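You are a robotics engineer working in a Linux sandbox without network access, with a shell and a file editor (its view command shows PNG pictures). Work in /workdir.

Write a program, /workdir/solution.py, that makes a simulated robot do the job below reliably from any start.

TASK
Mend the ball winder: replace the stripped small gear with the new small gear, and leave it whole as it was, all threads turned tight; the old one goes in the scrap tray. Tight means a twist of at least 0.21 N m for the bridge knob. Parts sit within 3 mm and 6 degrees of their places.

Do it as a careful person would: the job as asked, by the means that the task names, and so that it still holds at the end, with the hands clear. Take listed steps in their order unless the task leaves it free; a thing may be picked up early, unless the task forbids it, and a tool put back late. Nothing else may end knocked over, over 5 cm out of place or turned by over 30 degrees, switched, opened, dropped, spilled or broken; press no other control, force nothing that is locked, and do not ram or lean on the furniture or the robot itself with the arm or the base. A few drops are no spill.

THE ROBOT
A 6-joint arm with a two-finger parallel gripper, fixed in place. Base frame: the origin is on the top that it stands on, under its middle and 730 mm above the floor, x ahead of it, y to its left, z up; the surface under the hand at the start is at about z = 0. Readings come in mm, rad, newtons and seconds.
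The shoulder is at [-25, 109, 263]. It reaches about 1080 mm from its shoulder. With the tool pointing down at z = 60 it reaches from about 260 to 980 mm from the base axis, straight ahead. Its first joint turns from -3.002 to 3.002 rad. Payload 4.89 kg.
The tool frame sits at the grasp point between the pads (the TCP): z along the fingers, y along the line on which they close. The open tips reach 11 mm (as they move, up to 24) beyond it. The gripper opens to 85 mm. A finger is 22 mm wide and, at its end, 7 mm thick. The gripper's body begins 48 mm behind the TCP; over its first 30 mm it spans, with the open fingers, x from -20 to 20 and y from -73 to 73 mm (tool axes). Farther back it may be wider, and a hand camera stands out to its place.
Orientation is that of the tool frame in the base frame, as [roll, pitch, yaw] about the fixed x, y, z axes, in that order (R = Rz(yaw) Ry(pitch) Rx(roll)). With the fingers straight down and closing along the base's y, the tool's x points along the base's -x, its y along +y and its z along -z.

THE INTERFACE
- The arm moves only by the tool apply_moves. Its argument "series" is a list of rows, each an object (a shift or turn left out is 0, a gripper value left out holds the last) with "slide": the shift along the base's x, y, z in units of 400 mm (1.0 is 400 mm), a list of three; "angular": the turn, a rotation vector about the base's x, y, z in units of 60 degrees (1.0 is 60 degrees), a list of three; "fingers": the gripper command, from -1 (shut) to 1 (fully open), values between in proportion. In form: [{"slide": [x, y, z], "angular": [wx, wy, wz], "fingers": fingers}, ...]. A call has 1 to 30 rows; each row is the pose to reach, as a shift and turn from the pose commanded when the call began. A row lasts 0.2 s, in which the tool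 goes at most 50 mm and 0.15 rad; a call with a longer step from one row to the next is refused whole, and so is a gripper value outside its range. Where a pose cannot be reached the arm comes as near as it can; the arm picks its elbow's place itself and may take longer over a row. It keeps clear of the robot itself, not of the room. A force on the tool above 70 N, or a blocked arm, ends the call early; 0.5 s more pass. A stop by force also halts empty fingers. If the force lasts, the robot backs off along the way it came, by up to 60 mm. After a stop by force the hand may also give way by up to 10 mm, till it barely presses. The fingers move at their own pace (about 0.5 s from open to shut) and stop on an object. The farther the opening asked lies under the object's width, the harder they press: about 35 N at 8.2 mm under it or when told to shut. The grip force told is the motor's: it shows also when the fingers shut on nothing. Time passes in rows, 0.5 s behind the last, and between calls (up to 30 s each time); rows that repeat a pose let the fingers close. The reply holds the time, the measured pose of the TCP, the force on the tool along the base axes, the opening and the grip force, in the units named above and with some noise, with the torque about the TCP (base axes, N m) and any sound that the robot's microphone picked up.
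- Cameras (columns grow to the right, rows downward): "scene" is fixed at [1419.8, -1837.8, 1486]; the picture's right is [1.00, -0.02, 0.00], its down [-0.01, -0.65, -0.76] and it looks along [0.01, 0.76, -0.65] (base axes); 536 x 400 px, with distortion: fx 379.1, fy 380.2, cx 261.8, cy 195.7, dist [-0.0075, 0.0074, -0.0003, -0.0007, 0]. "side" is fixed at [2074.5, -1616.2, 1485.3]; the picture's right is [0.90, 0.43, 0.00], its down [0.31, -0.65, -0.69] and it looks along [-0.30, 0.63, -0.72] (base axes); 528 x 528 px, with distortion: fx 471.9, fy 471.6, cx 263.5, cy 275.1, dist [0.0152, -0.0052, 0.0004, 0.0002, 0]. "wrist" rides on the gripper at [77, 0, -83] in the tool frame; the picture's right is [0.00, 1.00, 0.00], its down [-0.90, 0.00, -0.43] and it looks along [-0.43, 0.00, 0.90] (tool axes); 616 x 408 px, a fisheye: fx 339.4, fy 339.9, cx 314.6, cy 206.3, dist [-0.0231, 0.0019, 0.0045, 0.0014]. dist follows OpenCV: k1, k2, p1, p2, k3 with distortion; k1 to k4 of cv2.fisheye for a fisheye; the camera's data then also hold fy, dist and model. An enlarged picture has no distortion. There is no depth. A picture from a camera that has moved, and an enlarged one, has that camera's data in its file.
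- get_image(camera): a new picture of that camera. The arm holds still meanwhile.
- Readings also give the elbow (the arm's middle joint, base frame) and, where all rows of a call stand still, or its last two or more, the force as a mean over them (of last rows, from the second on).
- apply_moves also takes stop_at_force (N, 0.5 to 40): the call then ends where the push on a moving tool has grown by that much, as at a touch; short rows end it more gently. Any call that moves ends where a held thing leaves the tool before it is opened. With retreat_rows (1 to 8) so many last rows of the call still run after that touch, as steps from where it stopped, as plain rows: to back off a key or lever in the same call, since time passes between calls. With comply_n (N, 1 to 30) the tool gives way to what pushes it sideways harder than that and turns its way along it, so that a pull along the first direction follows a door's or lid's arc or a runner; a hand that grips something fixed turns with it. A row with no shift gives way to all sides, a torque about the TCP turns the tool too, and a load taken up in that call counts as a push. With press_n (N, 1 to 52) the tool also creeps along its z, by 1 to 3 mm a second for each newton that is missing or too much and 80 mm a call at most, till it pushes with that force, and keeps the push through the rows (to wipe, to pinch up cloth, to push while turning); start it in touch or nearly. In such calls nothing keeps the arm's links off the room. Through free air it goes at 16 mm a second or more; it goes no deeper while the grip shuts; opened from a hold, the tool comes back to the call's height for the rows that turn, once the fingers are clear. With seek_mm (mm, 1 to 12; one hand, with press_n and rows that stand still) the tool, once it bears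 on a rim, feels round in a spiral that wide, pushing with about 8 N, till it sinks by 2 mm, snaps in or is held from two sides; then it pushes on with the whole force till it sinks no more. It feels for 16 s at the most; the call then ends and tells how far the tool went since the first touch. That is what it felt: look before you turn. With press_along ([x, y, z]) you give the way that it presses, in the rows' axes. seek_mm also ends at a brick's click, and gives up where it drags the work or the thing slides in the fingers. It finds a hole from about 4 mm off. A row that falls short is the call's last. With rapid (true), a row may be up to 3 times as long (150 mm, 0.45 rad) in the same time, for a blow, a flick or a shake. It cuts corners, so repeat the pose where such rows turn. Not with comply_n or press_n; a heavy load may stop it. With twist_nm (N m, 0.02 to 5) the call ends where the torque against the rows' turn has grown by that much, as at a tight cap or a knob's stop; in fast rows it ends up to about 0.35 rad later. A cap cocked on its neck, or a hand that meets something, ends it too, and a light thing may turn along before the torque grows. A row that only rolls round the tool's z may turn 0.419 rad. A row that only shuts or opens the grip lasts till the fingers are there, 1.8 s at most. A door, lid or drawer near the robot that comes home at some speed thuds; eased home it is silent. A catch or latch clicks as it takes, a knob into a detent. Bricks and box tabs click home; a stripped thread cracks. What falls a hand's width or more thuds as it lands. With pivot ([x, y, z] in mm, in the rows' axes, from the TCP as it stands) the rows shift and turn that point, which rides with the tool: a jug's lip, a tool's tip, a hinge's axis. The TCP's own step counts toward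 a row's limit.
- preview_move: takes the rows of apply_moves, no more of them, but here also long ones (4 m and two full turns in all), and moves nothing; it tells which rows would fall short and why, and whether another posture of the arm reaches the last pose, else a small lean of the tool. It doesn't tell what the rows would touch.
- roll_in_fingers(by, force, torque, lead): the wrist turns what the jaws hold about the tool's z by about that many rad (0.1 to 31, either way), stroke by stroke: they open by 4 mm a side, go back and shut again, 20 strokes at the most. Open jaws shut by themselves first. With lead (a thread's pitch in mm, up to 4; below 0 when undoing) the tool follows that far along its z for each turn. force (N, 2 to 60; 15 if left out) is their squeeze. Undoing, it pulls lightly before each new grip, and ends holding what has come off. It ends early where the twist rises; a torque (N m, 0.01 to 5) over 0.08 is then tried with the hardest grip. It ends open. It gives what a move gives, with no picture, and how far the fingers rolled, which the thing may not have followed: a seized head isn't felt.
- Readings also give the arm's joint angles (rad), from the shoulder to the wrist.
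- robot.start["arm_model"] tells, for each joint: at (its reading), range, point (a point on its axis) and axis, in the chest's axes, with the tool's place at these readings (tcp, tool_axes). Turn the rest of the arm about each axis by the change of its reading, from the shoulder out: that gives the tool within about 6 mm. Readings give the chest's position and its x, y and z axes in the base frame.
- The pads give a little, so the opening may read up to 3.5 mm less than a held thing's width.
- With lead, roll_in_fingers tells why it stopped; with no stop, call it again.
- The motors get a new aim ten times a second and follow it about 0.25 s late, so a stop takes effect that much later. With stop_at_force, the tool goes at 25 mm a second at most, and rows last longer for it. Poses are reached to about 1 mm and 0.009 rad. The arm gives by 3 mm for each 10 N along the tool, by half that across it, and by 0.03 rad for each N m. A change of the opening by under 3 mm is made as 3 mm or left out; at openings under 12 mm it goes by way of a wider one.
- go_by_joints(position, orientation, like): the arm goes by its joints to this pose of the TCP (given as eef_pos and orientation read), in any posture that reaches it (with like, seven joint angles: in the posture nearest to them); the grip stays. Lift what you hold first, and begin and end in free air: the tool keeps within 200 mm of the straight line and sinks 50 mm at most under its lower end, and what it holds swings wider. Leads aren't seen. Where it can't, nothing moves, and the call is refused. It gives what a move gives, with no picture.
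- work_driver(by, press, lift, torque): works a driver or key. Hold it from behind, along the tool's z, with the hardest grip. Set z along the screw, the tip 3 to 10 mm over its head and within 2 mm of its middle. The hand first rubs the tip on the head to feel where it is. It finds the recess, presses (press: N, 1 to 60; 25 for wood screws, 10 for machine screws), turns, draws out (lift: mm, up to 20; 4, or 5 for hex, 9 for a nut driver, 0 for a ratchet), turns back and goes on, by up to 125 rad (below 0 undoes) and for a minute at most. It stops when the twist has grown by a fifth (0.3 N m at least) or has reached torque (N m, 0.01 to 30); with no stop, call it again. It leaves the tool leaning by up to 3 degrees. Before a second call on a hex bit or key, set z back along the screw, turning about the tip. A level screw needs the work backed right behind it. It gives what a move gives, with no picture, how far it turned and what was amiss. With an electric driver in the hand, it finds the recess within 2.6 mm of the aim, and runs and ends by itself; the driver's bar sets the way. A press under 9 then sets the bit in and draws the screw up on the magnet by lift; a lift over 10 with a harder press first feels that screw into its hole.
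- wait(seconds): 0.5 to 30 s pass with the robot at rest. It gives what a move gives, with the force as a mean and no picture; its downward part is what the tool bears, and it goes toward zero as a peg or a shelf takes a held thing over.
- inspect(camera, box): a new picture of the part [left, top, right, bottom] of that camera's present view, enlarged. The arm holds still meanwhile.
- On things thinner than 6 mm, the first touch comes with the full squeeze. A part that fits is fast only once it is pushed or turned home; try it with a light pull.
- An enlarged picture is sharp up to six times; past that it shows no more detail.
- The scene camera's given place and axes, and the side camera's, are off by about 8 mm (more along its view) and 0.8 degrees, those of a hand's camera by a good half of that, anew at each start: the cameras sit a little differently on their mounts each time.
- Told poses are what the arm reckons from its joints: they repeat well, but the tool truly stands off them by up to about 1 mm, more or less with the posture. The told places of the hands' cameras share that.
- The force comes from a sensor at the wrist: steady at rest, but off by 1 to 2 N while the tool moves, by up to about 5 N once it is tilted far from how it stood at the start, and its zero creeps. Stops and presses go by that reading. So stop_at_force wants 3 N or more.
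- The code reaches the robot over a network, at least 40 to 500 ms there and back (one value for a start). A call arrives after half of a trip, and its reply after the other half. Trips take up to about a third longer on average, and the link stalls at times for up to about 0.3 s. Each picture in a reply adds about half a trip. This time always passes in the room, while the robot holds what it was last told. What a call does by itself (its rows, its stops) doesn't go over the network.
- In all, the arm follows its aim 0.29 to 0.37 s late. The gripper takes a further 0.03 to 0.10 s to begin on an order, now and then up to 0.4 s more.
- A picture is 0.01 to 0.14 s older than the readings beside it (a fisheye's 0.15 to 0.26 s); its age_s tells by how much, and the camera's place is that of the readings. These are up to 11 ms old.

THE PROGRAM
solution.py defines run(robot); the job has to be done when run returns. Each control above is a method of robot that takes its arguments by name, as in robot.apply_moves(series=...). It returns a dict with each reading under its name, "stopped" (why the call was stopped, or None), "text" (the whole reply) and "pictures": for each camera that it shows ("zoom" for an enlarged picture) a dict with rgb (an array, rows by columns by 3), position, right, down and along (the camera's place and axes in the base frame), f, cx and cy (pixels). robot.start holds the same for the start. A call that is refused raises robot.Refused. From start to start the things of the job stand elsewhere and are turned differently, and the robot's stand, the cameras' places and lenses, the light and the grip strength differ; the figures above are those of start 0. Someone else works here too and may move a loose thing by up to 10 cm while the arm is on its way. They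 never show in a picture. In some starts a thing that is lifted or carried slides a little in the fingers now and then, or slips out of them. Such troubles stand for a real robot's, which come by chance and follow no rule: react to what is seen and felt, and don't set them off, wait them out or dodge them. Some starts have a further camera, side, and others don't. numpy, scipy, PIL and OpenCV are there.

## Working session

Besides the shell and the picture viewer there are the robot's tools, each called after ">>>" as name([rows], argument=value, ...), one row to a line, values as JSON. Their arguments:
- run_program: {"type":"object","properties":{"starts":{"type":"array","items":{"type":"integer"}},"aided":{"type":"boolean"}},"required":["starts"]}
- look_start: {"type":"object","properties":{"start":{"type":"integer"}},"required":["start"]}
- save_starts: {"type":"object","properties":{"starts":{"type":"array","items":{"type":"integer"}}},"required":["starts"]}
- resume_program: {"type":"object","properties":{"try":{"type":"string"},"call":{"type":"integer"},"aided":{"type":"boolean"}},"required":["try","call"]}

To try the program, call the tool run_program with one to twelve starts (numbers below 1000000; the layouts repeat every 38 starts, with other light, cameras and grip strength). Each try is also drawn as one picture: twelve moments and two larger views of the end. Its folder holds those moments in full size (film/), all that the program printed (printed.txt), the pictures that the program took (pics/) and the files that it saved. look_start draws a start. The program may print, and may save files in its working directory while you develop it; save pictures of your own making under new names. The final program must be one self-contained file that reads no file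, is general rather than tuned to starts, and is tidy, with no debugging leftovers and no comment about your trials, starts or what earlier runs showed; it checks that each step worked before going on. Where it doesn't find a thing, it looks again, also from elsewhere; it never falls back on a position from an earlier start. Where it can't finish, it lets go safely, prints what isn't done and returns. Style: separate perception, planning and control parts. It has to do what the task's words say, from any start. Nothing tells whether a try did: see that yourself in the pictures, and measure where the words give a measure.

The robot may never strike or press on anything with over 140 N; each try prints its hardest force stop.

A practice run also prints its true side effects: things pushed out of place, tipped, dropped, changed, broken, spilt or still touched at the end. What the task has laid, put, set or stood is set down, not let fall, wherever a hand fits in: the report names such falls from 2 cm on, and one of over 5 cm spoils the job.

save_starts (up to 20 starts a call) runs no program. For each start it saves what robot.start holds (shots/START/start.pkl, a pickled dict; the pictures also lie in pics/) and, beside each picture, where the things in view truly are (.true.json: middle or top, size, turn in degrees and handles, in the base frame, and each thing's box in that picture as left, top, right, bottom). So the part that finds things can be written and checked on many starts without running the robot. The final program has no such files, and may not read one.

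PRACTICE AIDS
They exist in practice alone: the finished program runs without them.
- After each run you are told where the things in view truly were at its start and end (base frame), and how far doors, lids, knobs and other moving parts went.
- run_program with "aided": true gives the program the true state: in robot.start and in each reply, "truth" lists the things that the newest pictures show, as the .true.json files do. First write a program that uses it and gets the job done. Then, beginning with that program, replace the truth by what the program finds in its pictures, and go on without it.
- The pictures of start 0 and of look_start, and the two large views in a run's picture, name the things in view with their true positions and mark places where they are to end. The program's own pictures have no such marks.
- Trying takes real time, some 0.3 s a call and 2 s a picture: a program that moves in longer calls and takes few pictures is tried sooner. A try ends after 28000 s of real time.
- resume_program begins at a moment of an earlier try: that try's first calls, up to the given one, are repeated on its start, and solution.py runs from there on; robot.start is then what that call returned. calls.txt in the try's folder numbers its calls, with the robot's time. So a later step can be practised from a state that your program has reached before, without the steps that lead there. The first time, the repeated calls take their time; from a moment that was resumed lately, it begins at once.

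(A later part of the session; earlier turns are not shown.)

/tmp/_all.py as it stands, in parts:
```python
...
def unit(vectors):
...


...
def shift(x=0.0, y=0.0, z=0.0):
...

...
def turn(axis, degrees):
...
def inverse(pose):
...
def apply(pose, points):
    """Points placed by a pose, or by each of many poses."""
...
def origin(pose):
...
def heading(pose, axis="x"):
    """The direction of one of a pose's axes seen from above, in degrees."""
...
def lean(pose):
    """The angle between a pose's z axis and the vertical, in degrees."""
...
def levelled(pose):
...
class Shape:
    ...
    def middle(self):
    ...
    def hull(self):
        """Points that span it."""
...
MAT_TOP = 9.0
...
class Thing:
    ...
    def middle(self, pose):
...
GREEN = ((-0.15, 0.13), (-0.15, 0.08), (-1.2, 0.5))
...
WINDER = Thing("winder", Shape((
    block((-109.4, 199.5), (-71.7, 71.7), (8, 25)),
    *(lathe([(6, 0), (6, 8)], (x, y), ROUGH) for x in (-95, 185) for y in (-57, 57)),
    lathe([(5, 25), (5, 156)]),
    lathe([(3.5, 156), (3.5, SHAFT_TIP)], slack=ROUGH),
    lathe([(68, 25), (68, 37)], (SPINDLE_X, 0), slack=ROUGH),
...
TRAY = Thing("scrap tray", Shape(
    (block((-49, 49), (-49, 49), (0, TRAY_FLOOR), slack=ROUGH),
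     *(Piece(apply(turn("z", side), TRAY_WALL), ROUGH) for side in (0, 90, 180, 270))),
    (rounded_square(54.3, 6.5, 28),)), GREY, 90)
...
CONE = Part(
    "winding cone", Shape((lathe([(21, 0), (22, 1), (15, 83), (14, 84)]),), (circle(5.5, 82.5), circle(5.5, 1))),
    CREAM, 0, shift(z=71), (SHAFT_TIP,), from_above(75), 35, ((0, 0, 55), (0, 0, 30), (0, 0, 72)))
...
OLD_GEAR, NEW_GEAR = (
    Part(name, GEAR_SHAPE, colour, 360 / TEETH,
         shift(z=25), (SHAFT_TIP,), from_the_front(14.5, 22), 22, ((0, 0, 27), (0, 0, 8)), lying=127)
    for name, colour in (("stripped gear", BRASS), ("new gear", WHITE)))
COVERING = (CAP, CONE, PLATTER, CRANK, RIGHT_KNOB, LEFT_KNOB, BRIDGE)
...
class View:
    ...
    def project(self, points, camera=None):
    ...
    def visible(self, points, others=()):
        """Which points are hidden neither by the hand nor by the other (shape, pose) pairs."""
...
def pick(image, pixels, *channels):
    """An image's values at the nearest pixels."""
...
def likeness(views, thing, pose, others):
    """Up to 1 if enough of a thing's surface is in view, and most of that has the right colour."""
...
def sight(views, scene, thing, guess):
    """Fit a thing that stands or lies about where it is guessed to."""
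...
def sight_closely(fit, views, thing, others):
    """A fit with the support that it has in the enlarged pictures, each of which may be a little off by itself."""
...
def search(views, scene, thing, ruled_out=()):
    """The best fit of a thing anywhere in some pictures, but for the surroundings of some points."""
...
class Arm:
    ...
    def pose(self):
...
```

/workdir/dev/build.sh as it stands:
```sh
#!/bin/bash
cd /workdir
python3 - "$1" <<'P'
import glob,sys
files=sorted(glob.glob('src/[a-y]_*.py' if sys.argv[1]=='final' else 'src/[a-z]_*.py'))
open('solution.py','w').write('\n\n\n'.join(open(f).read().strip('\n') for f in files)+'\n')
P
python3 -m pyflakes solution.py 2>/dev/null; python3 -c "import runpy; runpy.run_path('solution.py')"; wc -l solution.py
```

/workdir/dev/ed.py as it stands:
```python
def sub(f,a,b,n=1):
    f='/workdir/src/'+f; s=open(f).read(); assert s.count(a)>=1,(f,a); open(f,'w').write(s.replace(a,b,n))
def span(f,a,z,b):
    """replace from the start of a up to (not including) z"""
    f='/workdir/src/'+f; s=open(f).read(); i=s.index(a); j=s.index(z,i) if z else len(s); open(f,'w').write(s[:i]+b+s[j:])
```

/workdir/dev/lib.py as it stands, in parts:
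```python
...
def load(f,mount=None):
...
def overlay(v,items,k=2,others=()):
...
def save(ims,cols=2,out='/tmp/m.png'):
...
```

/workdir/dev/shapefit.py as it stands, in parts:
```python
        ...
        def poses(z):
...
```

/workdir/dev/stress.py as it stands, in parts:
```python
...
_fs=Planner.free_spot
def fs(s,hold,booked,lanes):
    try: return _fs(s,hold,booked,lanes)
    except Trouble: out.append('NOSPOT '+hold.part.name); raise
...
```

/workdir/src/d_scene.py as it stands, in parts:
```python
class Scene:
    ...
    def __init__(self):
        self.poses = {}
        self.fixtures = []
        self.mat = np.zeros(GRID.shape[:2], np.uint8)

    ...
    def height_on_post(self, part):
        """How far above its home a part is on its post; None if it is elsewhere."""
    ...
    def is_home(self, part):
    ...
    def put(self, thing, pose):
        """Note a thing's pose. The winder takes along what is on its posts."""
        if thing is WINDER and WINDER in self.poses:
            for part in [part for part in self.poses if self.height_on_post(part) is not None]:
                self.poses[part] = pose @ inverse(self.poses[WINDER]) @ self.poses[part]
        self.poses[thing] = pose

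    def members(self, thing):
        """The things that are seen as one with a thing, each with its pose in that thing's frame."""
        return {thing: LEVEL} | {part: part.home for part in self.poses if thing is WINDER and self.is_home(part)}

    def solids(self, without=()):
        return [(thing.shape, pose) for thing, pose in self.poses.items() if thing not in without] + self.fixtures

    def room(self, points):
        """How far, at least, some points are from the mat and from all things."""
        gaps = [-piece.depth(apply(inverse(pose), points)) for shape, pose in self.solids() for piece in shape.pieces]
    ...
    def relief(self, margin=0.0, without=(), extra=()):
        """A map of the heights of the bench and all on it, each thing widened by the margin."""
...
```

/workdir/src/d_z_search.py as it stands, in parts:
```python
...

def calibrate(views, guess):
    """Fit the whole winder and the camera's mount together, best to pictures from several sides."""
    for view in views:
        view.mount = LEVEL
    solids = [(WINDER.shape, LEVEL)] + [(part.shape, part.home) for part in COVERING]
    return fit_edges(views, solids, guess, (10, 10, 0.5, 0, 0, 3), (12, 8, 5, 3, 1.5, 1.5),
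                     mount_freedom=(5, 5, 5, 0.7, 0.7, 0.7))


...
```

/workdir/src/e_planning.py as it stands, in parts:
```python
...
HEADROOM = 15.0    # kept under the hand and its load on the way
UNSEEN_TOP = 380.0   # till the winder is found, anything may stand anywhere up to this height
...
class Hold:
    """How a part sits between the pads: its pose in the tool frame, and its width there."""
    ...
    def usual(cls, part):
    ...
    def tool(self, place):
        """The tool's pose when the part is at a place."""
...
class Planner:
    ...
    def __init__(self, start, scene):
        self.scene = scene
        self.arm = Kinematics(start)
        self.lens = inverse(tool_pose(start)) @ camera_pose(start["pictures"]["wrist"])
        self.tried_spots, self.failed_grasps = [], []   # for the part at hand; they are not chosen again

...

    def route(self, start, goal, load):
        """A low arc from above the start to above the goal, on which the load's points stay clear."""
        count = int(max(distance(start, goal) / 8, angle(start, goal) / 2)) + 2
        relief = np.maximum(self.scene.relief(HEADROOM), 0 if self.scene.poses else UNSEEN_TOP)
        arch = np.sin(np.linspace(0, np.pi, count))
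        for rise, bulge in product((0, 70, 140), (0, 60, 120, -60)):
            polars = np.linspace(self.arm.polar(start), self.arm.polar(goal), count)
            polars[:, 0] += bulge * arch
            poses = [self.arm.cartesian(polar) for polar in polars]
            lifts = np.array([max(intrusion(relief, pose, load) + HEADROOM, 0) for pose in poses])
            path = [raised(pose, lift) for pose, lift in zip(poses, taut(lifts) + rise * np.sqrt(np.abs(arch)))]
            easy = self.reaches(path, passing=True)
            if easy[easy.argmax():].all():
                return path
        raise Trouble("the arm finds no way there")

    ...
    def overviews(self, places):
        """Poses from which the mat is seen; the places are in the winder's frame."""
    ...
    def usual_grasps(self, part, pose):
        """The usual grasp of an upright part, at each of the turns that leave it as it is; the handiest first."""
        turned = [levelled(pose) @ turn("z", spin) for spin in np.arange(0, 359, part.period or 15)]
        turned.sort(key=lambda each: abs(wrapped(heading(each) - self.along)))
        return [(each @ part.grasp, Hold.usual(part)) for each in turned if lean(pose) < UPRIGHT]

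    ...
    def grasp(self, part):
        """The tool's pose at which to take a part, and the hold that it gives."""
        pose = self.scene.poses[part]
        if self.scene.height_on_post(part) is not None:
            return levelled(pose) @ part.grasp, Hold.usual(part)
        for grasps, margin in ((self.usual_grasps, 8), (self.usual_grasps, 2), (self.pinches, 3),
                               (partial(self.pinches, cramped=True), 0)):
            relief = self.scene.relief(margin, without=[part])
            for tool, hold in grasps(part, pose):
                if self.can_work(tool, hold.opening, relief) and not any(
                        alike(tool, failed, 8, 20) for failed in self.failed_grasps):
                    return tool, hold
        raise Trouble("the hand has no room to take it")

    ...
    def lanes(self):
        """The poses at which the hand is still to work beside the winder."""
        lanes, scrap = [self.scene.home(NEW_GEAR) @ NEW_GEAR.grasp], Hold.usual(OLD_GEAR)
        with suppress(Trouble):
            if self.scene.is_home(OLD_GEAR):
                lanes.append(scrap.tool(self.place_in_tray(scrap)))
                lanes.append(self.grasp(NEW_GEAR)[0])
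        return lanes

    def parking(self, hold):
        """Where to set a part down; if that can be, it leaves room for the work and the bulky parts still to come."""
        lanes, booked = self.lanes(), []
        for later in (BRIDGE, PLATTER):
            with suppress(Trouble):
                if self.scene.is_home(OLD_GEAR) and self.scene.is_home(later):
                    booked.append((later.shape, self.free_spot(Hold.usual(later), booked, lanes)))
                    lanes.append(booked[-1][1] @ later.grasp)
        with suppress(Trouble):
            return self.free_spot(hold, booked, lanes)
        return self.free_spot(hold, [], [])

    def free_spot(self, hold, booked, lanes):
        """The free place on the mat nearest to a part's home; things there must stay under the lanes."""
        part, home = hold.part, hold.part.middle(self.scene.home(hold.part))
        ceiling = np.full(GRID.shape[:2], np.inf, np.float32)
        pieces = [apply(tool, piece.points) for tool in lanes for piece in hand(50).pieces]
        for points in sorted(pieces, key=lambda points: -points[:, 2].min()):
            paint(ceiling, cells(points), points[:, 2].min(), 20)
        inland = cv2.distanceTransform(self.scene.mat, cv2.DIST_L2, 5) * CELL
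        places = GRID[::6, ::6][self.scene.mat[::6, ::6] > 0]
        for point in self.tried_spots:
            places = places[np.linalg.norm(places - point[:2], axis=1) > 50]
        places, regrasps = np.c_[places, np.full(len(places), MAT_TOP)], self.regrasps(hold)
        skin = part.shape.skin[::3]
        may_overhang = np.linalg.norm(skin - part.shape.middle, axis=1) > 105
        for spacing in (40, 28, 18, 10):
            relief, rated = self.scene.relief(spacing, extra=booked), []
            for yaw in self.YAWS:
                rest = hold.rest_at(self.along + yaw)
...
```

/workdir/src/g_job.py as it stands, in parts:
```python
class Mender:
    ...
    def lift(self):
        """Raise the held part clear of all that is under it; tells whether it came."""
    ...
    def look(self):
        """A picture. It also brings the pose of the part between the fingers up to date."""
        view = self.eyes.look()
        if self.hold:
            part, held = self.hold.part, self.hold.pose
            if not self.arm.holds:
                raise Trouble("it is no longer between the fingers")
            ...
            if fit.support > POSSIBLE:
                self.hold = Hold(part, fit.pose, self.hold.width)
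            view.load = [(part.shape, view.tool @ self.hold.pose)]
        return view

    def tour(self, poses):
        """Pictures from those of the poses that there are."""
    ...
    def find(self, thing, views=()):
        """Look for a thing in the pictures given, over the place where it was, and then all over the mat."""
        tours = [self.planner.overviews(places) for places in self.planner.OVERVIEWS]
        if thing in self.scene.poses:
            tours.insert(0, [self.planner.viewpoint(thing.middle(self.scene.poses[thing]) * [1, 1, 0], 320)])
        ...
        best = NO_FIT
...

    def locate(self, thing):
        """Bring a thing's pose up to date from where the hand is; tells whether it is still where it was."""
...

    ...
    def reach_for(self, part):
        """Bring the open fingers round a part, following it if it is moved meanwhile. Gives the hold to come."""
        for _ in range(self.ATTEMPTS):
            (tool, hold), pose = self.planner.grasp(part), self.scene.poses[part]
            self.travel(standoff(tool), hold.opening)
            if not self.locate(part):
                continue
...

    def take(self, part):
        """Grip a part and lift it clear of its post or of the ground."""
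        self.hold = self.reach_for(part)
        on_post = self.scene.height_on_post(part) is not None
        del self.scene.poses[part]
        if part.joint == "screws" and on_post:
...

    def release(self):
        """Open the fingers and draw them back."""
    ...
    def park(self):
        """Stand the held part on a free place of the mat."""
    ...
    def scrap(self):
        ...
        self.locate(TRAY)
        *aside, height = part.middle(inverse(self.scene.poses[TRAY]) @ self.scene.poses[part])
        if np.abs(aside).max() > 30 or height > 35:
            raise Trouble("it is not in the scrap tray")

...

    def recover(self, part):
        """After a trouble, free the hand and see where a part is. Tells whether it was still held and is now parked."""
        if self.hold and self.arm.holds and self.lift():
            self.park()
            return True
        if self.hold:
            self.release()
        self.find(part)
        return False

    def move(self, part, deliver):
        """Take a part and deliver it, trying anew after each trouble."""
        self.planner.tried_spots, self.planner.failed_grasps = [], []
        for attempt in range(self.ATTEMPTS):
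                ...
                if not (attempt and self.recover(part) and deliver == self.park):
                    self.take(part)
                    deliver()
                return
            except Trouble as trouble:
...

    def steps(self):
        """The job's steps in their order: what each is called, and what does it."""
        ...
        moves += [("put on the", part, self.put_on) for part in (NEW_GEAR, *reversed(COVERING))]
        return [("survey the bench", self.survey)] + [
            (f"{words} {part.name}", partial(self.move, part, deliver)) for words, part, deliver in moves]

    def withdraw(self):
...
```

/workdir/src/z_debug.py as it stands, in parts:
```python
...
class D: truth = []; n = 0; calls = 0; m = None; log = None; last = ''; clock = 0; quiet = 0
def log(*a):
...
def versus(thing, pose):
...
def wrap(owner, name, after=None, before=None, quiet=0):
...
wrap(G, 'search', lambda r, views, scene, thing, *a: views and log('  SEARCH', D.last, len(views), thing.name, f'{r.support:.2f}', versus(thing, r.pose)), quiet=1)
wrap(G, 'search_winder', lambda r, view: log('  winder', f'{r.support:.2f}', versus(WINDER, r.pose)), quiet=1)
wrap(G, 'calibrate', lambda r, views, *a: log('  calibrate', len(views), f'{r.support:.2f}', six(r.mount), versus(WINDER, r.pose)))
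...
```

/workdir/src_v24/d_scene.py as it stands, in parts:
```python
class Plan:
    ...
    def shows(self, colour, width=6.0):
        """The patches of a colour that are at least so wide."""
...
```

```bash
cd /workdir; python3 - <<'E'
exec(open('dev/ed.py').read())
# scene
sub('d_scene.py','''        self.poses = {}
''','''        self.poses = {}
        self.missed = set()   # the things that are not where they were seen last
''')
sub('d_scene.py','''        self.poses[thing] = pose

''','''        self.poses[thing] = pose
        self.missed.discard(thing)

    def loose(self):
        return [thing for thing in self.poses if thing is not WINDER and self.height_on_post(thing) is None]

    def is_in_tray(self, part):
        *aside, height = part.middle(inverse(self.poses[TRAY]) @ self.poses[part])
        return np.abs(aside).max() < 30 and height < 35

''')
# search
sub('d_z_search.py','''def calibrate(views, guess):''','''def is_gone(view, scene, thing):
    """Whether the bare mat shows where a thing is taken to be."""
    middles, normals, _ = thing.shape.patches
    points = apply(scene.poses[thing], middles - 4 * unit(normals))
    near = np.linalg.norm(points - origin(view.camera), axis=1) < 600
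    shown = near & view.visible(points, scene.solids([thing]))
    return (shown & pick(view.shows(GREEN), view.project(points))).mean() > 0.2


def calibrate(views, guess):''')
# planning
sub('e_planning.py','''        relief = np.maximum(self.scene.relief(HEADROOM), 0 if self.scene.poses else UNSEEN_TOP)
''','''        relief = np.maximum(self.scene.relief(HEADROOM), self.clutter())
''')
sub('e_planning.py','''    def route(self, start, goal, load):''','''    def clutter(self):
        """The height up to which something may stand anywhere, since loose things can be moved unseen."""
        tops = [apply(self.scene.poses[thing], thing.shape.hull)[:, 2].max() for thing in self.scene.loose()]
        return min(max(tops, default=0), MAT_TOP + CONE.shape.hull[:, 2].max()) if self.scene.poses else UNSEEN_TOP

    def route(self, start, goal, load):''')
sub('e_planning.py','''        turned = [levelled(pose) @ turn("z", spin) for spin in np.arange(0, 359, part.period or 15)]
''','''        base = shift(*origin(pose)) @ turn("z", heading(pose) if part.period else self.along)
        turned = [base @ turn("z", spin) for spin in np.arange(0, 359, part.period or 15)]
''')
sub('e_planning.py','''            return levelled(pose) @ part.grasp, Hold.usual(part)
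''','''            return self.usual_grasps(part, pose)[0]
''')
sub('e_planning.py','''            if self.scene.is_home(OLD_GEAR):
                lanes.append(scrap''','''            if self.scene.is_home(OLD_GEAR) and not self.scene.missed:
                lanes.append(scrap''')
sub('e_planning.py','''            return self.free_spot(hold, booked, lanes)
        return self.free_spot(hold, [], [])
''','''            return self.free_spot(hold, booked, lanes, self.tried_spots)
        return self.free_spot(hold)
''')
sub('e_planning.py','def free_spot(self, hold, booked, lanes):','def free_spot(self, hold, booked=(), lanes=(), avoided=()):')
sub('e_planning.py','for point in self.tried_spots:','for point in avoided:')
sub('e_planning.py',"# for the part at hand; they are not chosen again","# for the part at hand; others are chosen next")
# job
sub('g_job.py','''"""A picture. It also brings the pose of the part between the fingers up to date."""''','''"""A picture. It brings the held part's pose up to date, and notes which loose things have left their places."""''')
sub('g_job.py','''            view.load = [(part.shape, view.tool @ self.hold.pose)]
        return view
''','''            view.load = [(part.shape, view.tool @ self.hold.pose)]
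        self.scene.missed.update(thing for thing in self.scene.loose() if is_gone(view, self.scene, thing))
        return view
''')
sub('g_job.py','''        tours = [self.planner.overviews(places) for places in self.planner.OVERVIEWS]
''','''        self.scene.missed.add(thing)
        tours = [self.planner.overviews(places) for places in self.planner.OVERVIEWS]
''')
sub('g_job.py','''    def locate(self, thing):''','''    def take_stock(self, look_round=False):
        """Find the things that have been missed."""
        views = list(self.tour(self.planner.overviews(self.planner.OVERVIEWS[0]))) if look_round else ()
        for thing in (WINDER, TRAY, OLD_GEAR, NEW_GEAR, *COVERING):
            if thing in self.scene.missed and not (self.hold and thing is self.hold.part):
                self.find(thing, views)

    def locate(self, thing):''')
sub('g_job.py','''        self.hold = self.reach_for(part)
        on_post = self.scene.height_on_post(part) is not None
''','''        self.take_stock()
        self.hold = self.reach_for(part)
        on_post = self.scene.height_on_post(part) is not None
        self.scene.missed.discard(part)
''')
sub('g_job.py',"if thing in self.scene.missed and not (self.hold and thing is self.hold.part):","if thing in self.scene.missed:")
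sub('g_job.py','''        for _ in range(self.ATTEMPTS):
            planned, place = self.hold, self.planner.parking(self.hold)
''','''        for _ in range(self.ATTEMPTS):
            self.take_stock()
            planned, place = self.hold, self.planner.parking(self.hold)
''')
sub('g_job.py','''        *aside, height = part.middle(inverse(self.scene.poses[TRAY]) @ self.scene.poses[part])
        if np.abs(aside).max() > 30 or height > 35:
''','''        if not self.scene.is_in_tray(part):
''')
span('g_job.py','    def recover(self, part):','    def move(self','''    def recover(self, part):
        """After a trouble, free the hand and see where things are. Tells whether the part has been parked for that."""
        if self.hold and not (self.arm.holds and self.lift()):
            self.release()
        held = self.hold is not None
        if not held:
            self.find(part)
        self.take_stock(look_round=True)
        if held:
            self.park()
        return held

''')
sub('g_job.py','''    def steps(self):''','''    def check_scrap(self):
        self.take_stock(look_round=True)
        if not self.scene.is_in_tray(OLD_GEAR):
            self.move(OLD_GEAR, self.scrap)

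    def steps(self):''')
sub('g_job.py','''        return [("survey the bench", self.survey)] + [
            (f"{words} {part.name}", partial(self.move, part, deliver)) for words, part, deliver in moves]
''','''        moves = [(f"{words} {part.name}", partial(self.move, part, deliver)) for words, part, deliver in moves]
        return [("survey the bench", self.survey), *moves, ("check the scrap tray", self.check_scrap)]
''')
sub('z_debug.py',"wrap(G, 'search_winder'","wrap(G, 'is_gone', lambda r, view, scene, thing: r and log('  GONE', D.last, thing.name, versus(thing, scene.poses[thing])))\nwrap(G, 'search_winder'")
E
dev/build.sh
cat > /tmp/gone.py <<'E'
exec(open('/workdir/dev/lib.py').read())
rng=np.random.default_rng(0)
def share(view,scene,thing):
    middles, normals, _ = thing.shape.patches
    points = apply(scene.poses[thing], middles - 4 * unit(normals))
    near = np.linalg.norm(points - origin(view.camera), axis=1) < 600
    shown = near & view.visible(points, scene.solids([thing]))
    return (shown & pick(view.shows(GREEN), view.project(points))).mean(), shown.mean()
for run in sorted(sum((glob.glob('/workdir/runs/'+a) for a in sys.argv[1:]),[])):
    S=[]; det=[]; t0=time.time()
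    for f in sorted(glob.glob(run+'/v_*.pk')):
        v=load(f)
        if not v.fisheye or WINDER not in v.scene.poses: continue
        if v.part: v.load=[(v.part.shape,v.tool@v.held)]
        for t in v.scene.loose():
            s,sh=share(v,v.scene,t); S.append((round(s,2),t.name,f[-7:-3]))
            if sh>0.5 and rng.random()<.3:
                p=v.scene.poses[t]; a=rng.uniform(0,6.3); v.scene.poses[t]=shift(60*np.cos(a),60*np.sin(a),0)@p; s2,sh2=share(v,v.scene,t); v.scene.poses[t]=p
                if sh2>.5: det.append(s2>.2)
    S.sort(reverse=True); print(run[14:],len(S),'over',sum(s[0]>.2 for s in S),S[:4],'det %.2f'%np.mean(det),'%.0fs'%(time.time()-t0),flush=True)
E
export OMP_NUM_THREADS=1; python3 /tmp/gone.py '032*' > /tmp/g1.txt & python3 /tmp/gone.py '031_start10[2-7]' > /tmp/g2.txt; wait; cat /tmp/g[12].txt | sed 's/np.float64//g'
```

```text
1966 solution.py
032_start101 495 over 9 [((0.28), 'scrap tray', '0521'), ((0.27), 'scrap tray', '0580'), ((0.26), 'scrap tray', '0098'), ((0.24), 'scrap tray', '0060')] det 0.89 5s
032_start125 494 over 3 [((0.25), 'scrap tray', '0522'), ((0.23), 'scrap tray', '0513'), ((0.21), 'scrap tray', '0107'), ((0.2), 'scrap tray', '0558')] det 0.95 5s
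032_start129 659 over 11 [((1.0), 'left bridge knob', '0393'), ((0.27), 'scrap tray', '0640'), ((0.26), 'scrap tray', '0672'), ((0.26), 'scrap tray', '0060')] det 0.89 6s
032_start137 501 over 6 [((0.29), 'scrap tray', '0524'), ((0.24), 'scrap tray', '0592'), ((0.22), 'scrap tray', '0583'), ((0.22), 'scrap tray', '0570')] det 0.94 4s
032_start141 178 over 8 [((1.0), 'new gear', '0255'), ((0.99), 'new gear', '0249'), ((0.92), 'new gear', '0118'), ((0.76), 'new gear', '0116')] det 1.00 2s
032_start146 605 over 7 [((0.27), 'scrap tray', '0568'), ((0.25), 'scrap tray', '0660'), ((0.23), 'scrap tray', '0683'), ((0.23), 'scrap tray', '0670')] det 0.86 6s
031_start102 499 over 0 [((0.2), 'scrap tray', '0580'), ((0.19), 'scrap tray', '0602'), ((0.17), 'scrap tray', '0570'), ((0.17), 'scrap tray', '0072')] det 0.93 5s
031_start103 511 over 10 [((0.31), 'scrap tray', '0575'), ((0.28), 'scrap tray', '0588'), ((0.26), 'scrap tray', '0049'), ((0.25), 'scrap tray', '0060')] det 0.92 5s
031_start104 495 over 9 [((0.25), 'scrap tray', '0060'), ((0.24), 'scrap tray', '0558'), ((0.24), 'scrap tray', '0049'), ((0.23), 'scrap tray', '0581')] det 0.84 5s
031_start105 538 over 8 [((0.28), 'scrap tray', '0616'), ((0.27), 'scrap tray', '0594'), ((0.27), 'scrap tray', '0060'), ((0.26), 'scrap tray', '0584')] det 0.92 5s
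031_start106 511 over 2 [((0.22), 'scrap tray', '0576'), ((0.21), 'scrap tray', '0589'), ((0.2), 'scrap tray', '0049'), ((0.19), 'scrap tray', '0566')] det 0.86 4s
031_start107 560 over 4 [((0.28), 'scrap tray', '0596'), ((0.27), 'scrap tray', '0628'), ((0.26), 'scrap tray', '0619'), ((0.25), 'scrap tray', '0606')] det 0.84 5s
```

```bash
cd /workdir; python3 - <<'E'
exec(open('dev/ed.py').read())
span('d_z_search.py','def is_gone','def calibrate','''def is_gone(view, scene, thing):
    """Whether the bare mat shows where a thing is taken to be."""
    (middles, normals, _), pose = thing.shape.patches, scene.poses[thing]
    areas = np.maximum(normals @ pose[2, :3], 0)
    points = apply(pose, middles - 2 * unit(normals))
    near = np.linalg.norm(points - origin(view.camera), axis=1) < 600
    shown = near & view.visible(points, scene.solids([thing]))
    return np.average(shown & pick(view.shows(GREEN), view.project(points)), weights=areas) > 0.25


''')
s=open('/tmp/gone.py').read()
i=s.index('def share'); j=s.index('for run in')
s=s[:i]+'''def share(view,scene,thing):
    (middles, normals, _), pose = thing.shape.patches, scene.poses[thing]
    areas = np.maximum(normals @ pose[2, :3], 0)
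    points = apply(pose, middles - 2 * unit(normals))
    near = np.linalg.norm(points - origin(view.camera), axis=1) < 600
    shown = near & view.visible(points, scene.solids([thing]))
    return np.average(shown & pick(view.shows(GREEN), view.project(points)), weights=areas), shown.mean()
'''+s[j:].replace('>.2','>.25').replace("S[:4]","[s for s in S if s[0]<.6][:3]")
open('/tmp/gone.py','w').write(s)
E
export OMP_NUM_THREADS=1; python3 /tmp/gone.py '032*' '029_start500[1458]' > /tmp/g1.txt & python3 /tmp/gone.py '031_start10[2-7]' '029_start501*' > /tmp/g2.txt; wait; cat /tmp/g[12].txt | sed 's/np.float64//g; s/[()]//g'
```

```text
029_start5001 892 over 0 [0.13, 'scrap tray', '0791', 0.13, 'scrap tray', '0745', 0.13, 'scrap tray', '0060'] det 0.85 9s
029_start5004 589 over 0 [0.16, 'scrap tray', '0049', 0.15, 'scrap tray', '0653', 0.15, 'scrap tray', '0091'] det 0.91 6s
029_start5005 671 over 0 [0.14, 'scrap tray', '0668', 0.13, 'scrap tray', '0681', 0.13, 'scrap tray', '0043'] det 0.86 6s
029_start5008 760 over 0 [0.13, 'scrap tray', '0697', 0.12, 'scrap tray', '0049', 0.11, 'scrap tray', '0684'] det 0.86 6s
032_start101 495 over 0 [0.15, 'scrap tray', '0580', 0.15, 'scrap tray', '0521', 0.15, 'scrap tray', '0098'] det 0.82 5s
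032_start125 494 over 0 [0.12, 'scrap tray', '0522', 0.12, 'scrap tray', '0107', 0.11, 'scrap tray', '0513'] det 0.88 5s
032_start129 659 over 1 [0.15, 'scrap tray', '0650', 0.15, 'scrap tray', '0060', 0.15, 'scrap tray', '0049'] det 0.82 6s
032_start137 501 over 0 [0.16, 'scrap tray', '0524', 0.13, 'scrap tray', '0570', 0.13, 'scrap tray', '0098'] det 0.87 4s
032_start141 178 over 8 [0.5, 'new gear', '0276', 0.4, 'new gear', '0107', 0.4, 'new gear', '0098'] det 0.92 2s
032_start146 605 over 0 [0.16, 'crank', '0299', 0.14, 'scrap tray', '0683', 0.14, 'scrap tray', '0568'] det 0.84 5s
029_start5010 716 over 0 [0.13, 'scrap tray', '0688', 0.12, 'scrap tray', '0678', 0.11, 'scrap tray', '0710'] det 0.85 7s
029_start5011 734 over 38 [0.15, 'end cap', '0478', 0.15, 'end cap', '0411', 0.09, 'scrap tray', '0645'] det 0.85 8s
031_start102 499 over 0 [0.1, 'scrap tray', '0580', 0.08, 'scrap tray', '0602', 0.07, 'scrap tray', '0593'] det 0.85 4s
031_start103 511 over 0 [0.16, 'scrap tray', '0575', 0.16, 'scrap tray', '0049', 0.15, 'scrap tray', '0588'] det 0.89 4s
031_start104 495 over 0 [0.14, 'scrap tray', '0060', 0.12, 'scrap tray', '0043', 0.12, 'crank', '0355'] det 0.79 4s
031_start105 538 over 0 [0.15, 'scrap tray', '0594', 0.15, 'scrap tray', '0060', 0.13, 'scrap tray', '0616'] det 0.83 5s
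031_start106 511 over 0 [0.13, 'scrap tray', '0589', 0.12, 'scrap tray', '0576', 0.09, 'scrap tray', '0060'] det 0.69 5s
031_start107 560 over 0 [0.17, 'scrap tray', '0619', 0.16, 'scrap tray', '0628', 0.16, 'scrap tray', '0606'] det 0.90 5s
```

```bash
cd /workdir; python3 - <<'E'
exec(open('dev/ed.py').read())
sub('g_job.py','''        self.take_stock()
        self.hold = self.reach_for(part)''','''        self.hold = self.reach_for(part)''')
sub('g_job.py','''            self.take_stock()
            planned, place''','''            planned, place''')
sub('g_job.py','''                    self.take(part)
                    deliver()
''','''                    self.take_stock()
                    self.take(part)
                    self.take_stock()
                    deliver()
''')
E
dev/build.sh; awk 'length > 120 {print FILENAME": "FNR": "length}' src/[a-y]_*.py; export OMP_NUM_THREADS=1; (timeout 560 python3 dev/stress.py 3 60 > /tmp/s1.txt 2>&1 &  timeout 560 python3 dev/stress.py 4 60 > /tmp/s2.txt 2>&1; wait); cat /tmp/s1.txt /tmp/s2.txt | wc -l; grep -hE 'Trouble|NOSPOT|PINCH|Error' /tmp/s[12].txt
```

```text
1967 solution.py
14
TypeError: fs() takes 4 positional arguments but 5 were given
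TypeError: fs() takes 4 positional arguments but 5 were given
```

```bash
cd /workdir; sed -i 's/def fs(s,hold,booked,lanes):/def fs(s,hold,*a):/; s/_fs(s,hold,booked,lanes)/_fs(s,hold,*a)/' dev/stress.py; export OMP_NUM_THREADS=1; (timeout 560 python3 dev/stress.py 3 60 > /tmp/s1.txt 2>&1 &  timeout 560 python3 dev/stress.py 4 60 > /tmp/s2.txt 2>&1; wait); cat /tmp/s1.txt /tmp/s2.txt | wc -l; grep -hE 'Trouble|NOSPOT|PINCH|Error' /tmp/s[12].txt
```

```text
88
29 2 [215. 480.] [365. 359.] 10s [(356, 620, 0), (260, 260, -90), 'PINCH gear bridge']
```

>>> run_program(starts=[141,146,129,5012,5013,5014], aided=true)

```text
start 141: the program ran to its end; ended at 1504 s after 646 calls; force stops 0; side effects: none; picture: runs/033_start141/film.png
truly, at the start (base frame, mm): wooden gear middle [265.0, 525.0, 58.0], turned 90.0 degrees; new small gear middle [425.0, 350.0, 27.0], turned -168.0 degrees; gear bridge middle [265.0, 486.0, 61.0], turned 90.0 degrees; platter middle [265.0, 430.0, 75.0], turned 90.0 degrees; winding cone middle [265.0, 430.0, 122.0], turned 90.0 degrees; bridge knob middle [265.0, 362.0, 75.0], turned 90.0 degrees; winder crank middle [288.0, 525.0, 95.0], turned 90.0 degrees; end cap middle [265.0, 430.0, 174.0], turned 90.0 degrees; stripped small gear middle [265.0, 430.0, 52.0], turned 90.0 degrees; ball winder leaflet middle [11.0, 479.0, 213.0], turned 90.0 degrees
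truly, at the end (base frame, mm): wooden gear middle [264.0, 525.0, 58.0], turned 90.0 degrees; new small gear middle [264.0, 430.0, 52.0], turned -173.0 degrees; gear bridge middle [264.0, 486.0, 61.0], turned 90.0 degrees; platter middle [263.0, 430.0, 75.0], turned 89.0 degrees; winding cone middle [263.0, 430.0, 122.0], turned 91.0 degrees; bridge knob middle [263.0, 362.0, 75.0], turned -174.0 degrees; bridge knob middle [265.0, 610.0, 75.0], turned -177.0 degrees; winder crank middle [287.0, 525.0, 95.0], turned 90.0 degrees; end cap middle [264.0, 430.0, 174.0], turned 90.0 degrees; stripped small gear middle [370.0, 770.0, 31.0], turned 50.0 degrees; winder scrap top [370.0, 770.0, 13.0], turned 90.0 degrees; ball winder base middle [264.0, 475.0, 93.0], turned 90.0 degrees; ball winder kit board middle [310.0, 480.0, 5.0], turned 90.0 degrees; ball winder leaflet middle [11.0, 479.0, 213.0], turned 90.0 degrees; scrap tray middle [370.0, 770.0, 23.0], turned 90.0 degrees
crank: it has to be set down and taken anew
The winder is mended.

start 146: the program ran to its end; ended at 1381 s after 614 calls; force stops 0; side effects: none; picture: runs/033_start146/film.png
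truly, at the start (base frame, mm): wooden gear middle [265.0, 525.0, 58.0], turned 90.0 degrees; new small gear middle [437.0, 317.0, 27.0], turned 156.0 degrees; gear bridge middle [265.0, 486.0, 61.0], turned 90.0 degrees; platter middle [265.0, 430.0, 75.0], turned 90.0 degrees; winding cone middle [265.0, 430.0, 122.0], turned 90.0 degrees; bridge knob middle [265.0, 362.0, 75.0], turned 90.0 degrees; bridge knob middle [265.0, 610.0, 75.0], turned 90.0 degrees; winder crank middle [288.0, 525.0, 95.0], turned 90.0 degrees; end cap middle [265.0, 430.0, 174.0], turned 90.0 degrees; stripped small gear middle [265.0, 430.0, 52.0], turned 90.0 degrees; winder scrap top [370.0, 770.0, 13.0], turned 90.0 degrees
truly, at the end (base frame, mm): wooden gear middle [264.0, 523.0, 58.0], turned 89.0 degrees; new small gear middle [263.0, 428.0, 52.0], turned 149.0 degrees; gear bridge middle [263.0, 485.0, 61.0], turned 89.0 degrees; platter middle [262.0, 429.0, 75.0], turned 90.0 degrees; winding cone middle [263.0, 428.0, 122.0], turned 90.0 degrees; bridge knob middle [261.0, 360.0, 75.0], turned 108.0 degrees; bridge knob middle [265.0, 608.0, 75.0], turned 119.0 degrees; winder crank middle [287.0, 523.0, 95.0], turned 89.0 degrees; end cap middle [262.0, 428.0, 174.0], turned 91.0 degrees; stripped small gear middle [372.0, 769.0, 31.0], turned 50.0 degrees; winder scrap top [371.0, 770.0, 13.0], turned 90.0 degrees; ball winder base middle [263.0, 473.0, 93.0], turned 89.0 degrees; ball winder kit board middle [311.0, 480.0, 5.0], turned 90.0 degrees; ball winder leaflet middle [7.0, 480.0, 213.0], turned 90.0 degrees; scrap tray middle [371.0, 770.0, 23.0], turned 90.0 degrees
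The winder is mended.

start 129: the program ran to its end; ended at 1438 s after 700 calls; force stops 0; side effects: none; picture: runs/033_start129/film.png
truly, at the start (base frame, mm): wooden gear middle [265.0, 525.0, 58.0], turned 90.0 degrees; new small gear middle [462.0, 250.0, 27.0], turned 110.0 degrees; gear bridge middle [265.0, 486.0, 61.0], turned 90.0 degrees; platter middle [265.0, 430.0, 75.0], turned 90.0 degrees; winding cone middle [265.0, 430.0, 122.0], turned 90.0 degrees; bridge knob middle [265.0, 362.0, 75.0], turned 90.0 degrees; bridge knob middle [265.0, 610.0, 75.0], turned 90.0 degrees; winder crank middle [288.0, 525.0, 95.0], turned 90.0 degrees; end cap middle [265.0, 430.0, 174.0], turned 90.0 degrees; stripped small gear middle [265.0, 430.0, 52.0], turned 90.0 degrees; winder scrap top [370.0, 770.0, 13.0], turned 90.0 degrees; ball winder base middle [265.0, 475.0, 93.0], turned 90.0 degrees; ball winder kit board middle [310.0, 480.0, 5.0], turned 90.0 degrees
truly, at the end (base frame, mm): wooden gear middle [264.0, 525.0, 58.0], turned 90.0 degrees; new small gear middle [264.0, 430.0, 52.0], turned 106.0 degrees; gear bridge middle [265.0, 486.0, 61.0], turned 90.0 degrees; platter middle [264.0, 430.0, 75.0], turned 78.0 degrees; winding cone middle [264.0, 430.0, 122.0], turned 72.0 degrees; bridge knob middle [264.0, 362.0, 75.0], turned 177.0 degrees; bridge knob middle [265.0, 610.0, 75.0], turned -143.0 degrees; winder crank middle [287.0, 525.0, 95.0], turned 90.0 degrees; end cap middle [264.0, 430.0, 174.0], turned 90.0 degrees; stripped small gear middle [371.0, 770.0, 31.0], turned 50.0 degrees; winder scrap top [371.0, 770.0, 13.0], turned 90.0 degrees; ball winder base middle [264.0, 475.0, 93.0],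 turned 90.0 degrees; ball winder kit board middle [310.0, 480.0, 5.0], turned 90.0 degrees; ball winder leaflet middle [7.0, 480.0, 213.0], turned 90.0 degrees; scrap tray middle [371.0, 770.0, 23.0], turned 90.0 degrees
right bridge knob: it has to be set down and taken anew
platter: it slipped from the fingers
The winder is mended.

start 5012: the program ran to its end; ended at 1494 s after 757 calls; force stops 0; side effects: none; picture: runs/033_start5012/film.png
truly, at the start (base frame, mm): wooden gear middle [265.0, 525.0, 58.0], turned 90.0 degrees; new small gear middle [326.0, 199.0, 27.0], turned 31.0 degrees; gear bridge middle [265.0, 486.0, 61.0], turned 90.0 degrees; platter middle [265.0, 430.0, 75.0], turned 90.0 degrees; winding cone middle [265.0, 430.0, 122.0], turned 90.0 degrees; bridge knob middle [265.0, 362.0, 75.0], turned 90.0 degrees; bridge knob middle [265.0, 610.0, 75.0], turned 90.0 degrees; winder crank middle [288.0, 525.0, 95.0], turned 90.0 degrees; end cap middle [265.0, 430.0, 174.0], turned 90.0 degrees; stripped small gear middle [265.0, 430.0, 52.0], turned 90.0 degrees; winder scrap top [370.0, 770.0, 13.0], turned 90.0 degrees; ball winder leaflet middle [7.0, 480.0, 213.0], turned 90.0 degrees; ball winder base middle [265.0, 475.0, 93.0], turned 90.0 degrees; ball winder kit board middle [310.0, 480.0, 5.0], turned 90.0 degrees
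truly, at the end (base frame, mm): wooden gear middle [264.0, 524.0, 58.0], turned 89.0 degrees; new small gear middle [263.0, 429.0, 52.0], turned 24.0 degrees; gear bridge middle [263.0, 485.0, 61.0], turned 89.0 degrees; platter middle [263.0, 430.0, 75.0], turned 104.0 degrees; winding cone middle [263.0, 429.0, 122.0], turned 89.0 degrees; bridge knob middle [262.0, 361.0, 75.0], turned 124.0 degrees; bridge knob middle [265.0, 609.0, 75.0], turned -175.0 degrees; winder crank middle [287.0, 524.0, 95.0], turned 89.0 degrees; end cap middle [263.0, 429.0, 174.0], turned 89.0 degrees; stripped small gear middle [372.0, 770.0, 31.0], turned 50.0 degrees; winder scrap top [371.0, 771.0, 13.0], turned 90.0 degrees; ball winder base middle [263.0, 474.0, 93.0], turned 89.0 degrees; ball winder kit board middle [311.0, 481.0, 5.0], turned 90.0 degrees; ball winder leaflet middle [7.0, 480.0, 213.0], turned 90.0 degrees; scrap tray middle [371.0, 771.0, 23.0], turned 90.0 degrees
right bridge knob: it slipped from the fingers
right bridge knob: it does not stand upright yet
platter: it slipped from the fingers
end cap: it slipped from the fingers
The winder is mended.

start 5013: the program ran to its end; ended at 1464 s after 738 calls; force stops 0; side effects: none; picture: runs/033_start5013/film.png
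truly, at the start (base frame, mm): wooden gear middle [265.0, 525.0, 58.0], turned 90.0 degrees; new small gear middle [405.0, 209.0, 27.0], turned 77.0 degrees; gear bridge middle [265.0, 486.0, 61.0], turned 90.0 degrees; platter middle [265.0, 430.0, 75.0], turned 90.0 degrees; winding cone middle [265.0, 430.0, 122.0], turned 90.0 degrees; bridge knob middle [265.0, 362.0, 75.0], turned 90.0 degrees; bridge knob middle [265.0, 610.0, 75.0], turned 90.0 degrees; winder crank middle [288.0, 525.0, 95.0], turned 90.0 degrees; end cap middle [265.0, 430.0, 174.0], turned 90.0 degrees; stripped small gear middle [265.0, 430.0, 52.0], turned 90.0 degrees; winder scrap top [370.0, 770.0, 13.0], turned 90.0 degrees; ball winder leaflet middle [7.0, 480.0, 213.0], turned 90.0 degrees
truly, at the end (base frame, mm): wooden gear middle [264.0, 524.0, 58.0], turned 89.0 degrees; new small gear middle [264.0, 429.0, 52.0], turned 73.0 degrees; gear bridge middle [264.0, 486.0, 61.0], turned 90.0 degrees; platter middle [264.0, 429.0, 75.0], turned 116.0 degrees; winding cone middle [264.0, 429.0, 122.0], turned 89.0 degrees; bridge knob middle [263.0, 361.0, 75.0], turned 132.0 degrees; bridge knob middle [265.0, 609.0, 75.0], turned -102.0 degrees; winder crank middle [287.0, 524.0, 95.0], turned 90.0 degrees; end cap middle [264.0, 429.0, 174.0], turned 91.0 degrees; stripped small gear middle [370.0, 771.0, 31.0], turned 50.0 degrees; winder scrap top [371.0, 770.0, 13.0], turned 90.0 degrees; ball winder base middle [264.0, 474.0, 93.0], turned 90.0 degrees; ball winder kit board middle [311.0, 480.0, 5.0], turned 90.0 degrees; ball winder leaflet middle [7.0, 480.0, 213.0], turned 90.0 degrees; scrap tray middle [371.0, 770.0, 23.0], turned 90.0 degrees
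right bridge knob: it slipped from the fingers
platter: it slipped from the fingers
end cap: it slipped from the fingers
The winder is mended.

start 5014: the program ran to its end; ended at 2028 s after 863 calls; force stops 0; side effects: none; picture: runs/033_start5014/film.png
truly, at the start (base frame, mm): wooden gear middle [265.0, 525.0, 58.0], turned 90.0 degrees; new small gear middle [402.0, 194.0, 27.0], turned -137.0 degrees; gear bridge middle [265.0, 486.0, 61.0], turned 90.0 degrees; platter middle [265.0, 430.0, 75.0], turned 90.0 degrees; winding cone middle [265.0, 430.0, 122.0], turned 90.0 degrees; bridge knob middle [265.0, 362.0, 75.0], turned 90.0 degrees; bridge knob middle [265.0, 610.0, 75.0], turned 90.0 degrees; winder crank middle [288.0, 525.0, 95.0], turned 90.0 degrees; end cap middle [265.0, 430.0, 174.0], turned 90.0 degrees; winder scrap top [370.0, 770.0, 13.0], turned 90.0 degrees; ball winder base middle [265.0, 475.0, 93.0], turned 90.0 degrees; ball winder kit board middle [310.0, 480.0, 5.0], turned 90.0 degrees; ball winder leaflet middle [7.0, 480.0, 213.0], turned 90.0 degrees
truly, at the end (base frame, mm): wooden gear middle [264.0, 525.0, 58.0], turned 90.0 degrees; new small gear middle [264.0, 429.0, 52.0], turned -139.0 degrees; gear bridge middle [264.0, 485.0, 61.0], turned 90.0 degrees; platter middle [264.0, 429.0, 75.0], turned 90.0 degrees; winding cone middle [264.0, 430.0, 122.0], turned 85.0 degrees; bridge knob middle [264.0, 362.0, 75.0], turned -140.0 degrees; bridge knob middle [265.0, 610.0, 75.0], turned -155.0 degrees; winder crank middle [287.0, 525.0, 95.0], turned 90.0 degrees; end cap middle [264.0, 430.0, 174.0], turned 90.0 degrees; stripped small gear middle [370.0, 769.0, 31.0], turned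 50.0 degrees; winder scrap top [370.0, 770.0, 13.0], turned 90.0 degrees; ball winder base middle [264.0, 475.0, 93.0], turned 90.0 degrees; ball winder kit board middle [310.0, 480.0, 5.0], turned 90.0 degrees; ball winder leaflet middle [7.0, 480.0, 213.0], turned 90.0 degrees; scrap tray middle [370.0, 770.0, 23.0], turned 90.0 degrees
winding cone: the hand met something on its way
right bridge knob: it slipped from the fingers
stripped gear: it slipped from the fingers
stripped gear: the stripped gear was not found
stripped gear: it slipped from the fingers
left bridge knob: it slipped from the fingers
The winder is mended.
```

```bash
cd /workdir; rm -rf runs/033*/pics; L() { grep -vE '^\S+ \S+ +\. ' runs/$1/log.txt | sed 's/  */ /g'; }; L 033_start5014 | grep -B6 -A3 'met something' | cut -c1-150; grep -B4 'met something' runs/033_start5014/log.txt | head -4 | cut -c1-170; echo; L 033_start5014 | grep -B14 -A6 'was not found' | cut -c1-150; echo; L 033_start141 | grep -B5 'taken anew' | cut -c1-150; grep -c GONE runs/033*/log.txt
```

```text
[61 135s] sight v_0061 winder 0.85 moved [0.1 0. 0.3] at [265.8 475.4 93.1] err [0.8 0.4 0.1] yaw 89.9/90.0 lean 0.0/0
[61 135s] onpost v_0061 winding cone 0.88 [0. 0. 0.4 0. 0. 0. ] at [265.7 430.4 122.9] err [0.7 0.4 0.9] yaw 89.9/90.0 lean 0.0/0
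[65 141s] sight v_0065 winding cone 0.97 moved [ 0.1 0.3 -0.3] at [265.8 430.7 122.6] err [0.8 0.7 0.6] yaw 89.9/90.0 lean 0.0/0
[70 151s] inhand v_0070 winding cone 0.91 slid [ 0.3 0. 0.3 -0.1 -0. -0. ] at [265.6 430.7 233.3] err [0.6 0.7 0.3] yaw 90.1/90.0 lean 0.1/0
[70 151s] PARK winding cone
[70 151s] spot winding cone [248.1 704.2 9.1] lean 0 hand [-0.1 0. ]
[72 160s] TROUBLE the hand met something on its way <- _run_code/<module>/run/run/move/park/travel
[72 160s] RECOVER winding cone winding cone
[75 165s] inhand v_0075 winding cone 0.92 slid [ 0.3 0.1 24.4 1.2 0.4 0.2] at [400. 259.9 240.5] err [ 1. 0.9 -0.5] yaw 90.1/90.0 lean 25.2/25
[78 171s] inhand v_0078 winding cone 0.94 slid [ 0.2 -0.3 -0.6 -0.3 -0.3 0. ] at [401.3 679.8 242.7] err [0.3 0.8 0.7] yaw 90.1/90.0 lean 25.4/25
[70 151s] PARK winding cone
[70 151s]   spot winding cone [248.1 704.2   9.1] lean 0 hand [-0.1  0. ]
[71 157s]     . apply 14  p [248.1 704.  135.1] o [0 0] f [ 0.3  0.5 -0.6] tz 0.0 w 34.7 44.7   
[72 160s]     . apply 9 {'stop_at_force': 6.0} p [248.2 703.3 109.2] o [0 0] f [-0.2 -0.3  1.3] tz 0.0 w 30.9 44.5  stopped in row 8: the force on the tool changed by as 

[396 924s] SEARCH v_0396 1 stripped gear 0.91 at [390.2 554.5 35.2] err [0.2 0.5 2.2] yaw 108.9/87.0 lean 100.8/101
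[396 924s] EXAMINE stripped gear at [390.2 554.5 35.2] err [0.2 0.5 2.2] yaw 108.9/87.0 lean 100.8/101
[408 944s] SEARCH v_0408 8 stripped gear 0.15 at [390.6 554.3 41.5] err [0.6 0.3 8.5] yaw 73.4/87.0 lean 54.6/101
[408 944s] SEARCH v_0408 5 stripped gear 0.22 at [263.9 354.8 39.4] err [-126.1 -199.2 6.4] yaw 122.4/87.0 lean 138.7/101
[408 944s] SEARCH v_0408 5 stripped gear 0.14 at [254.5 613.3 30.5] err [-135.5 59.3 -2.5] yaw 27.3/87.0 lean 69.1/101
[412 982s] SEARCH v_0412 2 stripped gear 0.05 at [248.6 514.2 60.8] err [-141.4 -39.8 27.8] yaw -106.7/87.0 lean 67.9/101
[412 982s] SEARCH v_0412 2 stripped gear 0.00 at [266.1 430.9 61.9] err [-123.9 -123.1 28.9] yaw 90.2/87.0 lean 0.0/101
[412 982s] SEARCH v_0412 2 stripped gear 0.00 at [ 0. 0. 18.] err [-390. -554. -15.] yaw 0.0/87.0 lean 0.0/101
[418 999s] SEARCH v_0418 3 stripped gear 0.11 at [124.6 60.1 26.9] err [-265.4 -493.9 -6.1] yaw -2.6/87.0 lean 176.6/101
[418 999s] SEARCH v_0418 3 stripped gear 0.00 at [495.1 262.4 26.5] err [ 105.1 -291.6 -6.5] yaw 17.3/87.0 lean 0.0/101
[418 999s] SEARCH v_0418 3 stripped gear 0.02 at [326.5 259.1 42. ] err [ -63.5 -294.9 9. ] yaw 79.1/87.0 lean 74.4/101
[422 1018s] SEARCH v_0422 2 stripped gear 0.01 at [273.9 559.4 36.2] err [-116.1 5.4 3.2] yaw 93.4/87.0 lean 94.7/101
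[422 1018s] SEARCH v_0422 2 stripped gear 0.00 at [ 0. 0. 18.] err [-390. -554. -15.] yaw 0.0/87.0 lean 0.0/101
[422 1018s] SEARCH v_0422 2 stripped gear 0.00 at [ 0. 0. 18.] err [-390. -554. -15.] yaw 0.0/87.0 lean 0.0/101
[422 1018s] TROUBLE the stripped gear was not found <- <module>/run/run/move/recover/find
[422 1018s] RECOVER stripped gear 
[422 1018s] FIND stripped gear 
[426 1032s] SEARCH v_0426 2 stripped gear 0.66 at [390.7 552.9 34.6] err [ 0.7 -1.1 1.6] yaw 37.8/87.0 lean 100.5/101
[426 1032s] EXAMINE stripped gear at [390.7 552.9 34.6] err [ 0.7 -1.1 1.6] yaw 37.8/87.0 lean 100.5/101
[438 1053s] SEARCH v_0438 8 stripped gear 0.64 at [390.7 554.7 33.1] err [0.7 0.7 0.1] yaw -13.5/87.0 lean 101.0/101
[438 1053s] SEARCH v_0438 6 stripped gear 0.12 at [255.5 364. 45.2] err [-134.5 -190. 12.2] yaw -99.2/87.0 lean 70.3/101

[524 1257s] sight v_0524 crank 0.61 moved [ 0.5 0.1 -0.1] at [393.3 140.4 33.1] err [0.3 0.4 0.1] yaw 89.6/90.0 lean 1.1/3
[524 1257s] SEARCH v_0524 2 crank 0.66 at [393.4 140.4 32.9] err [ 0.4 0.4 -0.1] yaw 89.6/90.0 lean 1.2/3
[529 1267s] inhand v_0529 crank 0.68 slid [ 0.7 0.3 6.3 -0.1 4. 0. ] at [393.8 140.6 40.4] err [-0.2 0.6 0.4] yaw 89.6/90.0 lean 5.0/7
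[532 1270s] inhand v_0532 crank 0.75 slid [ 0.2 0.3 0.1 0. 0.2 -0. ] at [393.8 140.8 47.7] err [-0.2 0.8 -0.3] yaw 89.6/90.0 lean 5.2/7
[532 1270s] PUT_ON crank
[532 1270s] TROUBLE it has to be set down and taken anew <- <module>/run/run/move/put_on/line_up/aim
runs/033_start129/log.txt:2
runs/033_start141/log.txt:0
runs/033_start146/log.txt:0
runs/033_start5012/log.txt:1
runs/033_start5013/log.txt:2
runs/033_start5014/log.txt:0
```

```bash
cd /workdir; cat > /tmp/b.py <<'E'
exec(open('/workdir/dev/lib.py').read())
run='/workdir/runs/033_start5014'
v0=load(f'{run}/v_0396.pk'); sc=v0.scene
h=search([v0],sc,OLD_GEAR); print(h.support,lean(h.pose),origin(h.pose))
vs=[load(f) for f in sorted(glob.glob(run+'/v_0*.pk')) if 397<=int(f[-7:-3])<=408]
for k in range(3):
    f=search(vs,sc,OLD_GEAR); print('search',f.support,lean(f.pose),OLD_GEAR.middle(f.pose))
f=sight(vs,sc,OLD_GEAR,h.pose); g=sight_closely(f,vs,OLD_GEAR,sc.solids()); print('hint',f.support,g.support,lean(f.pose),OLD_GEAR.middle(f.pose),likeness(vs,OLD_GEAR,f.pose,sc.solids()))
save([cv2.resize(overlay(v,[(OLD_GEAR.shape,f.pose)],1),(300,300),interpolation=cv2.INTER_AREA) for v in vs if not v.fisheye],4)
E
OMP_NUM_THREADS=1 python3 /tmp/b.py
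```

```text
0.95625 101.1349308065946 [372.77 554.96  40.05]
search 0.6358346 100.93228361416432 [391.03 554.44  33.15]
search 0.64467186 100.93573210726893 [391.05 554.45  33.19]
search 0.63705933 100.92742518253986 [391.11 554.45  33.24]
hint 0.44856602 0.5763719 100.77041226154469 [390.86 554.4   32.94] 1
```

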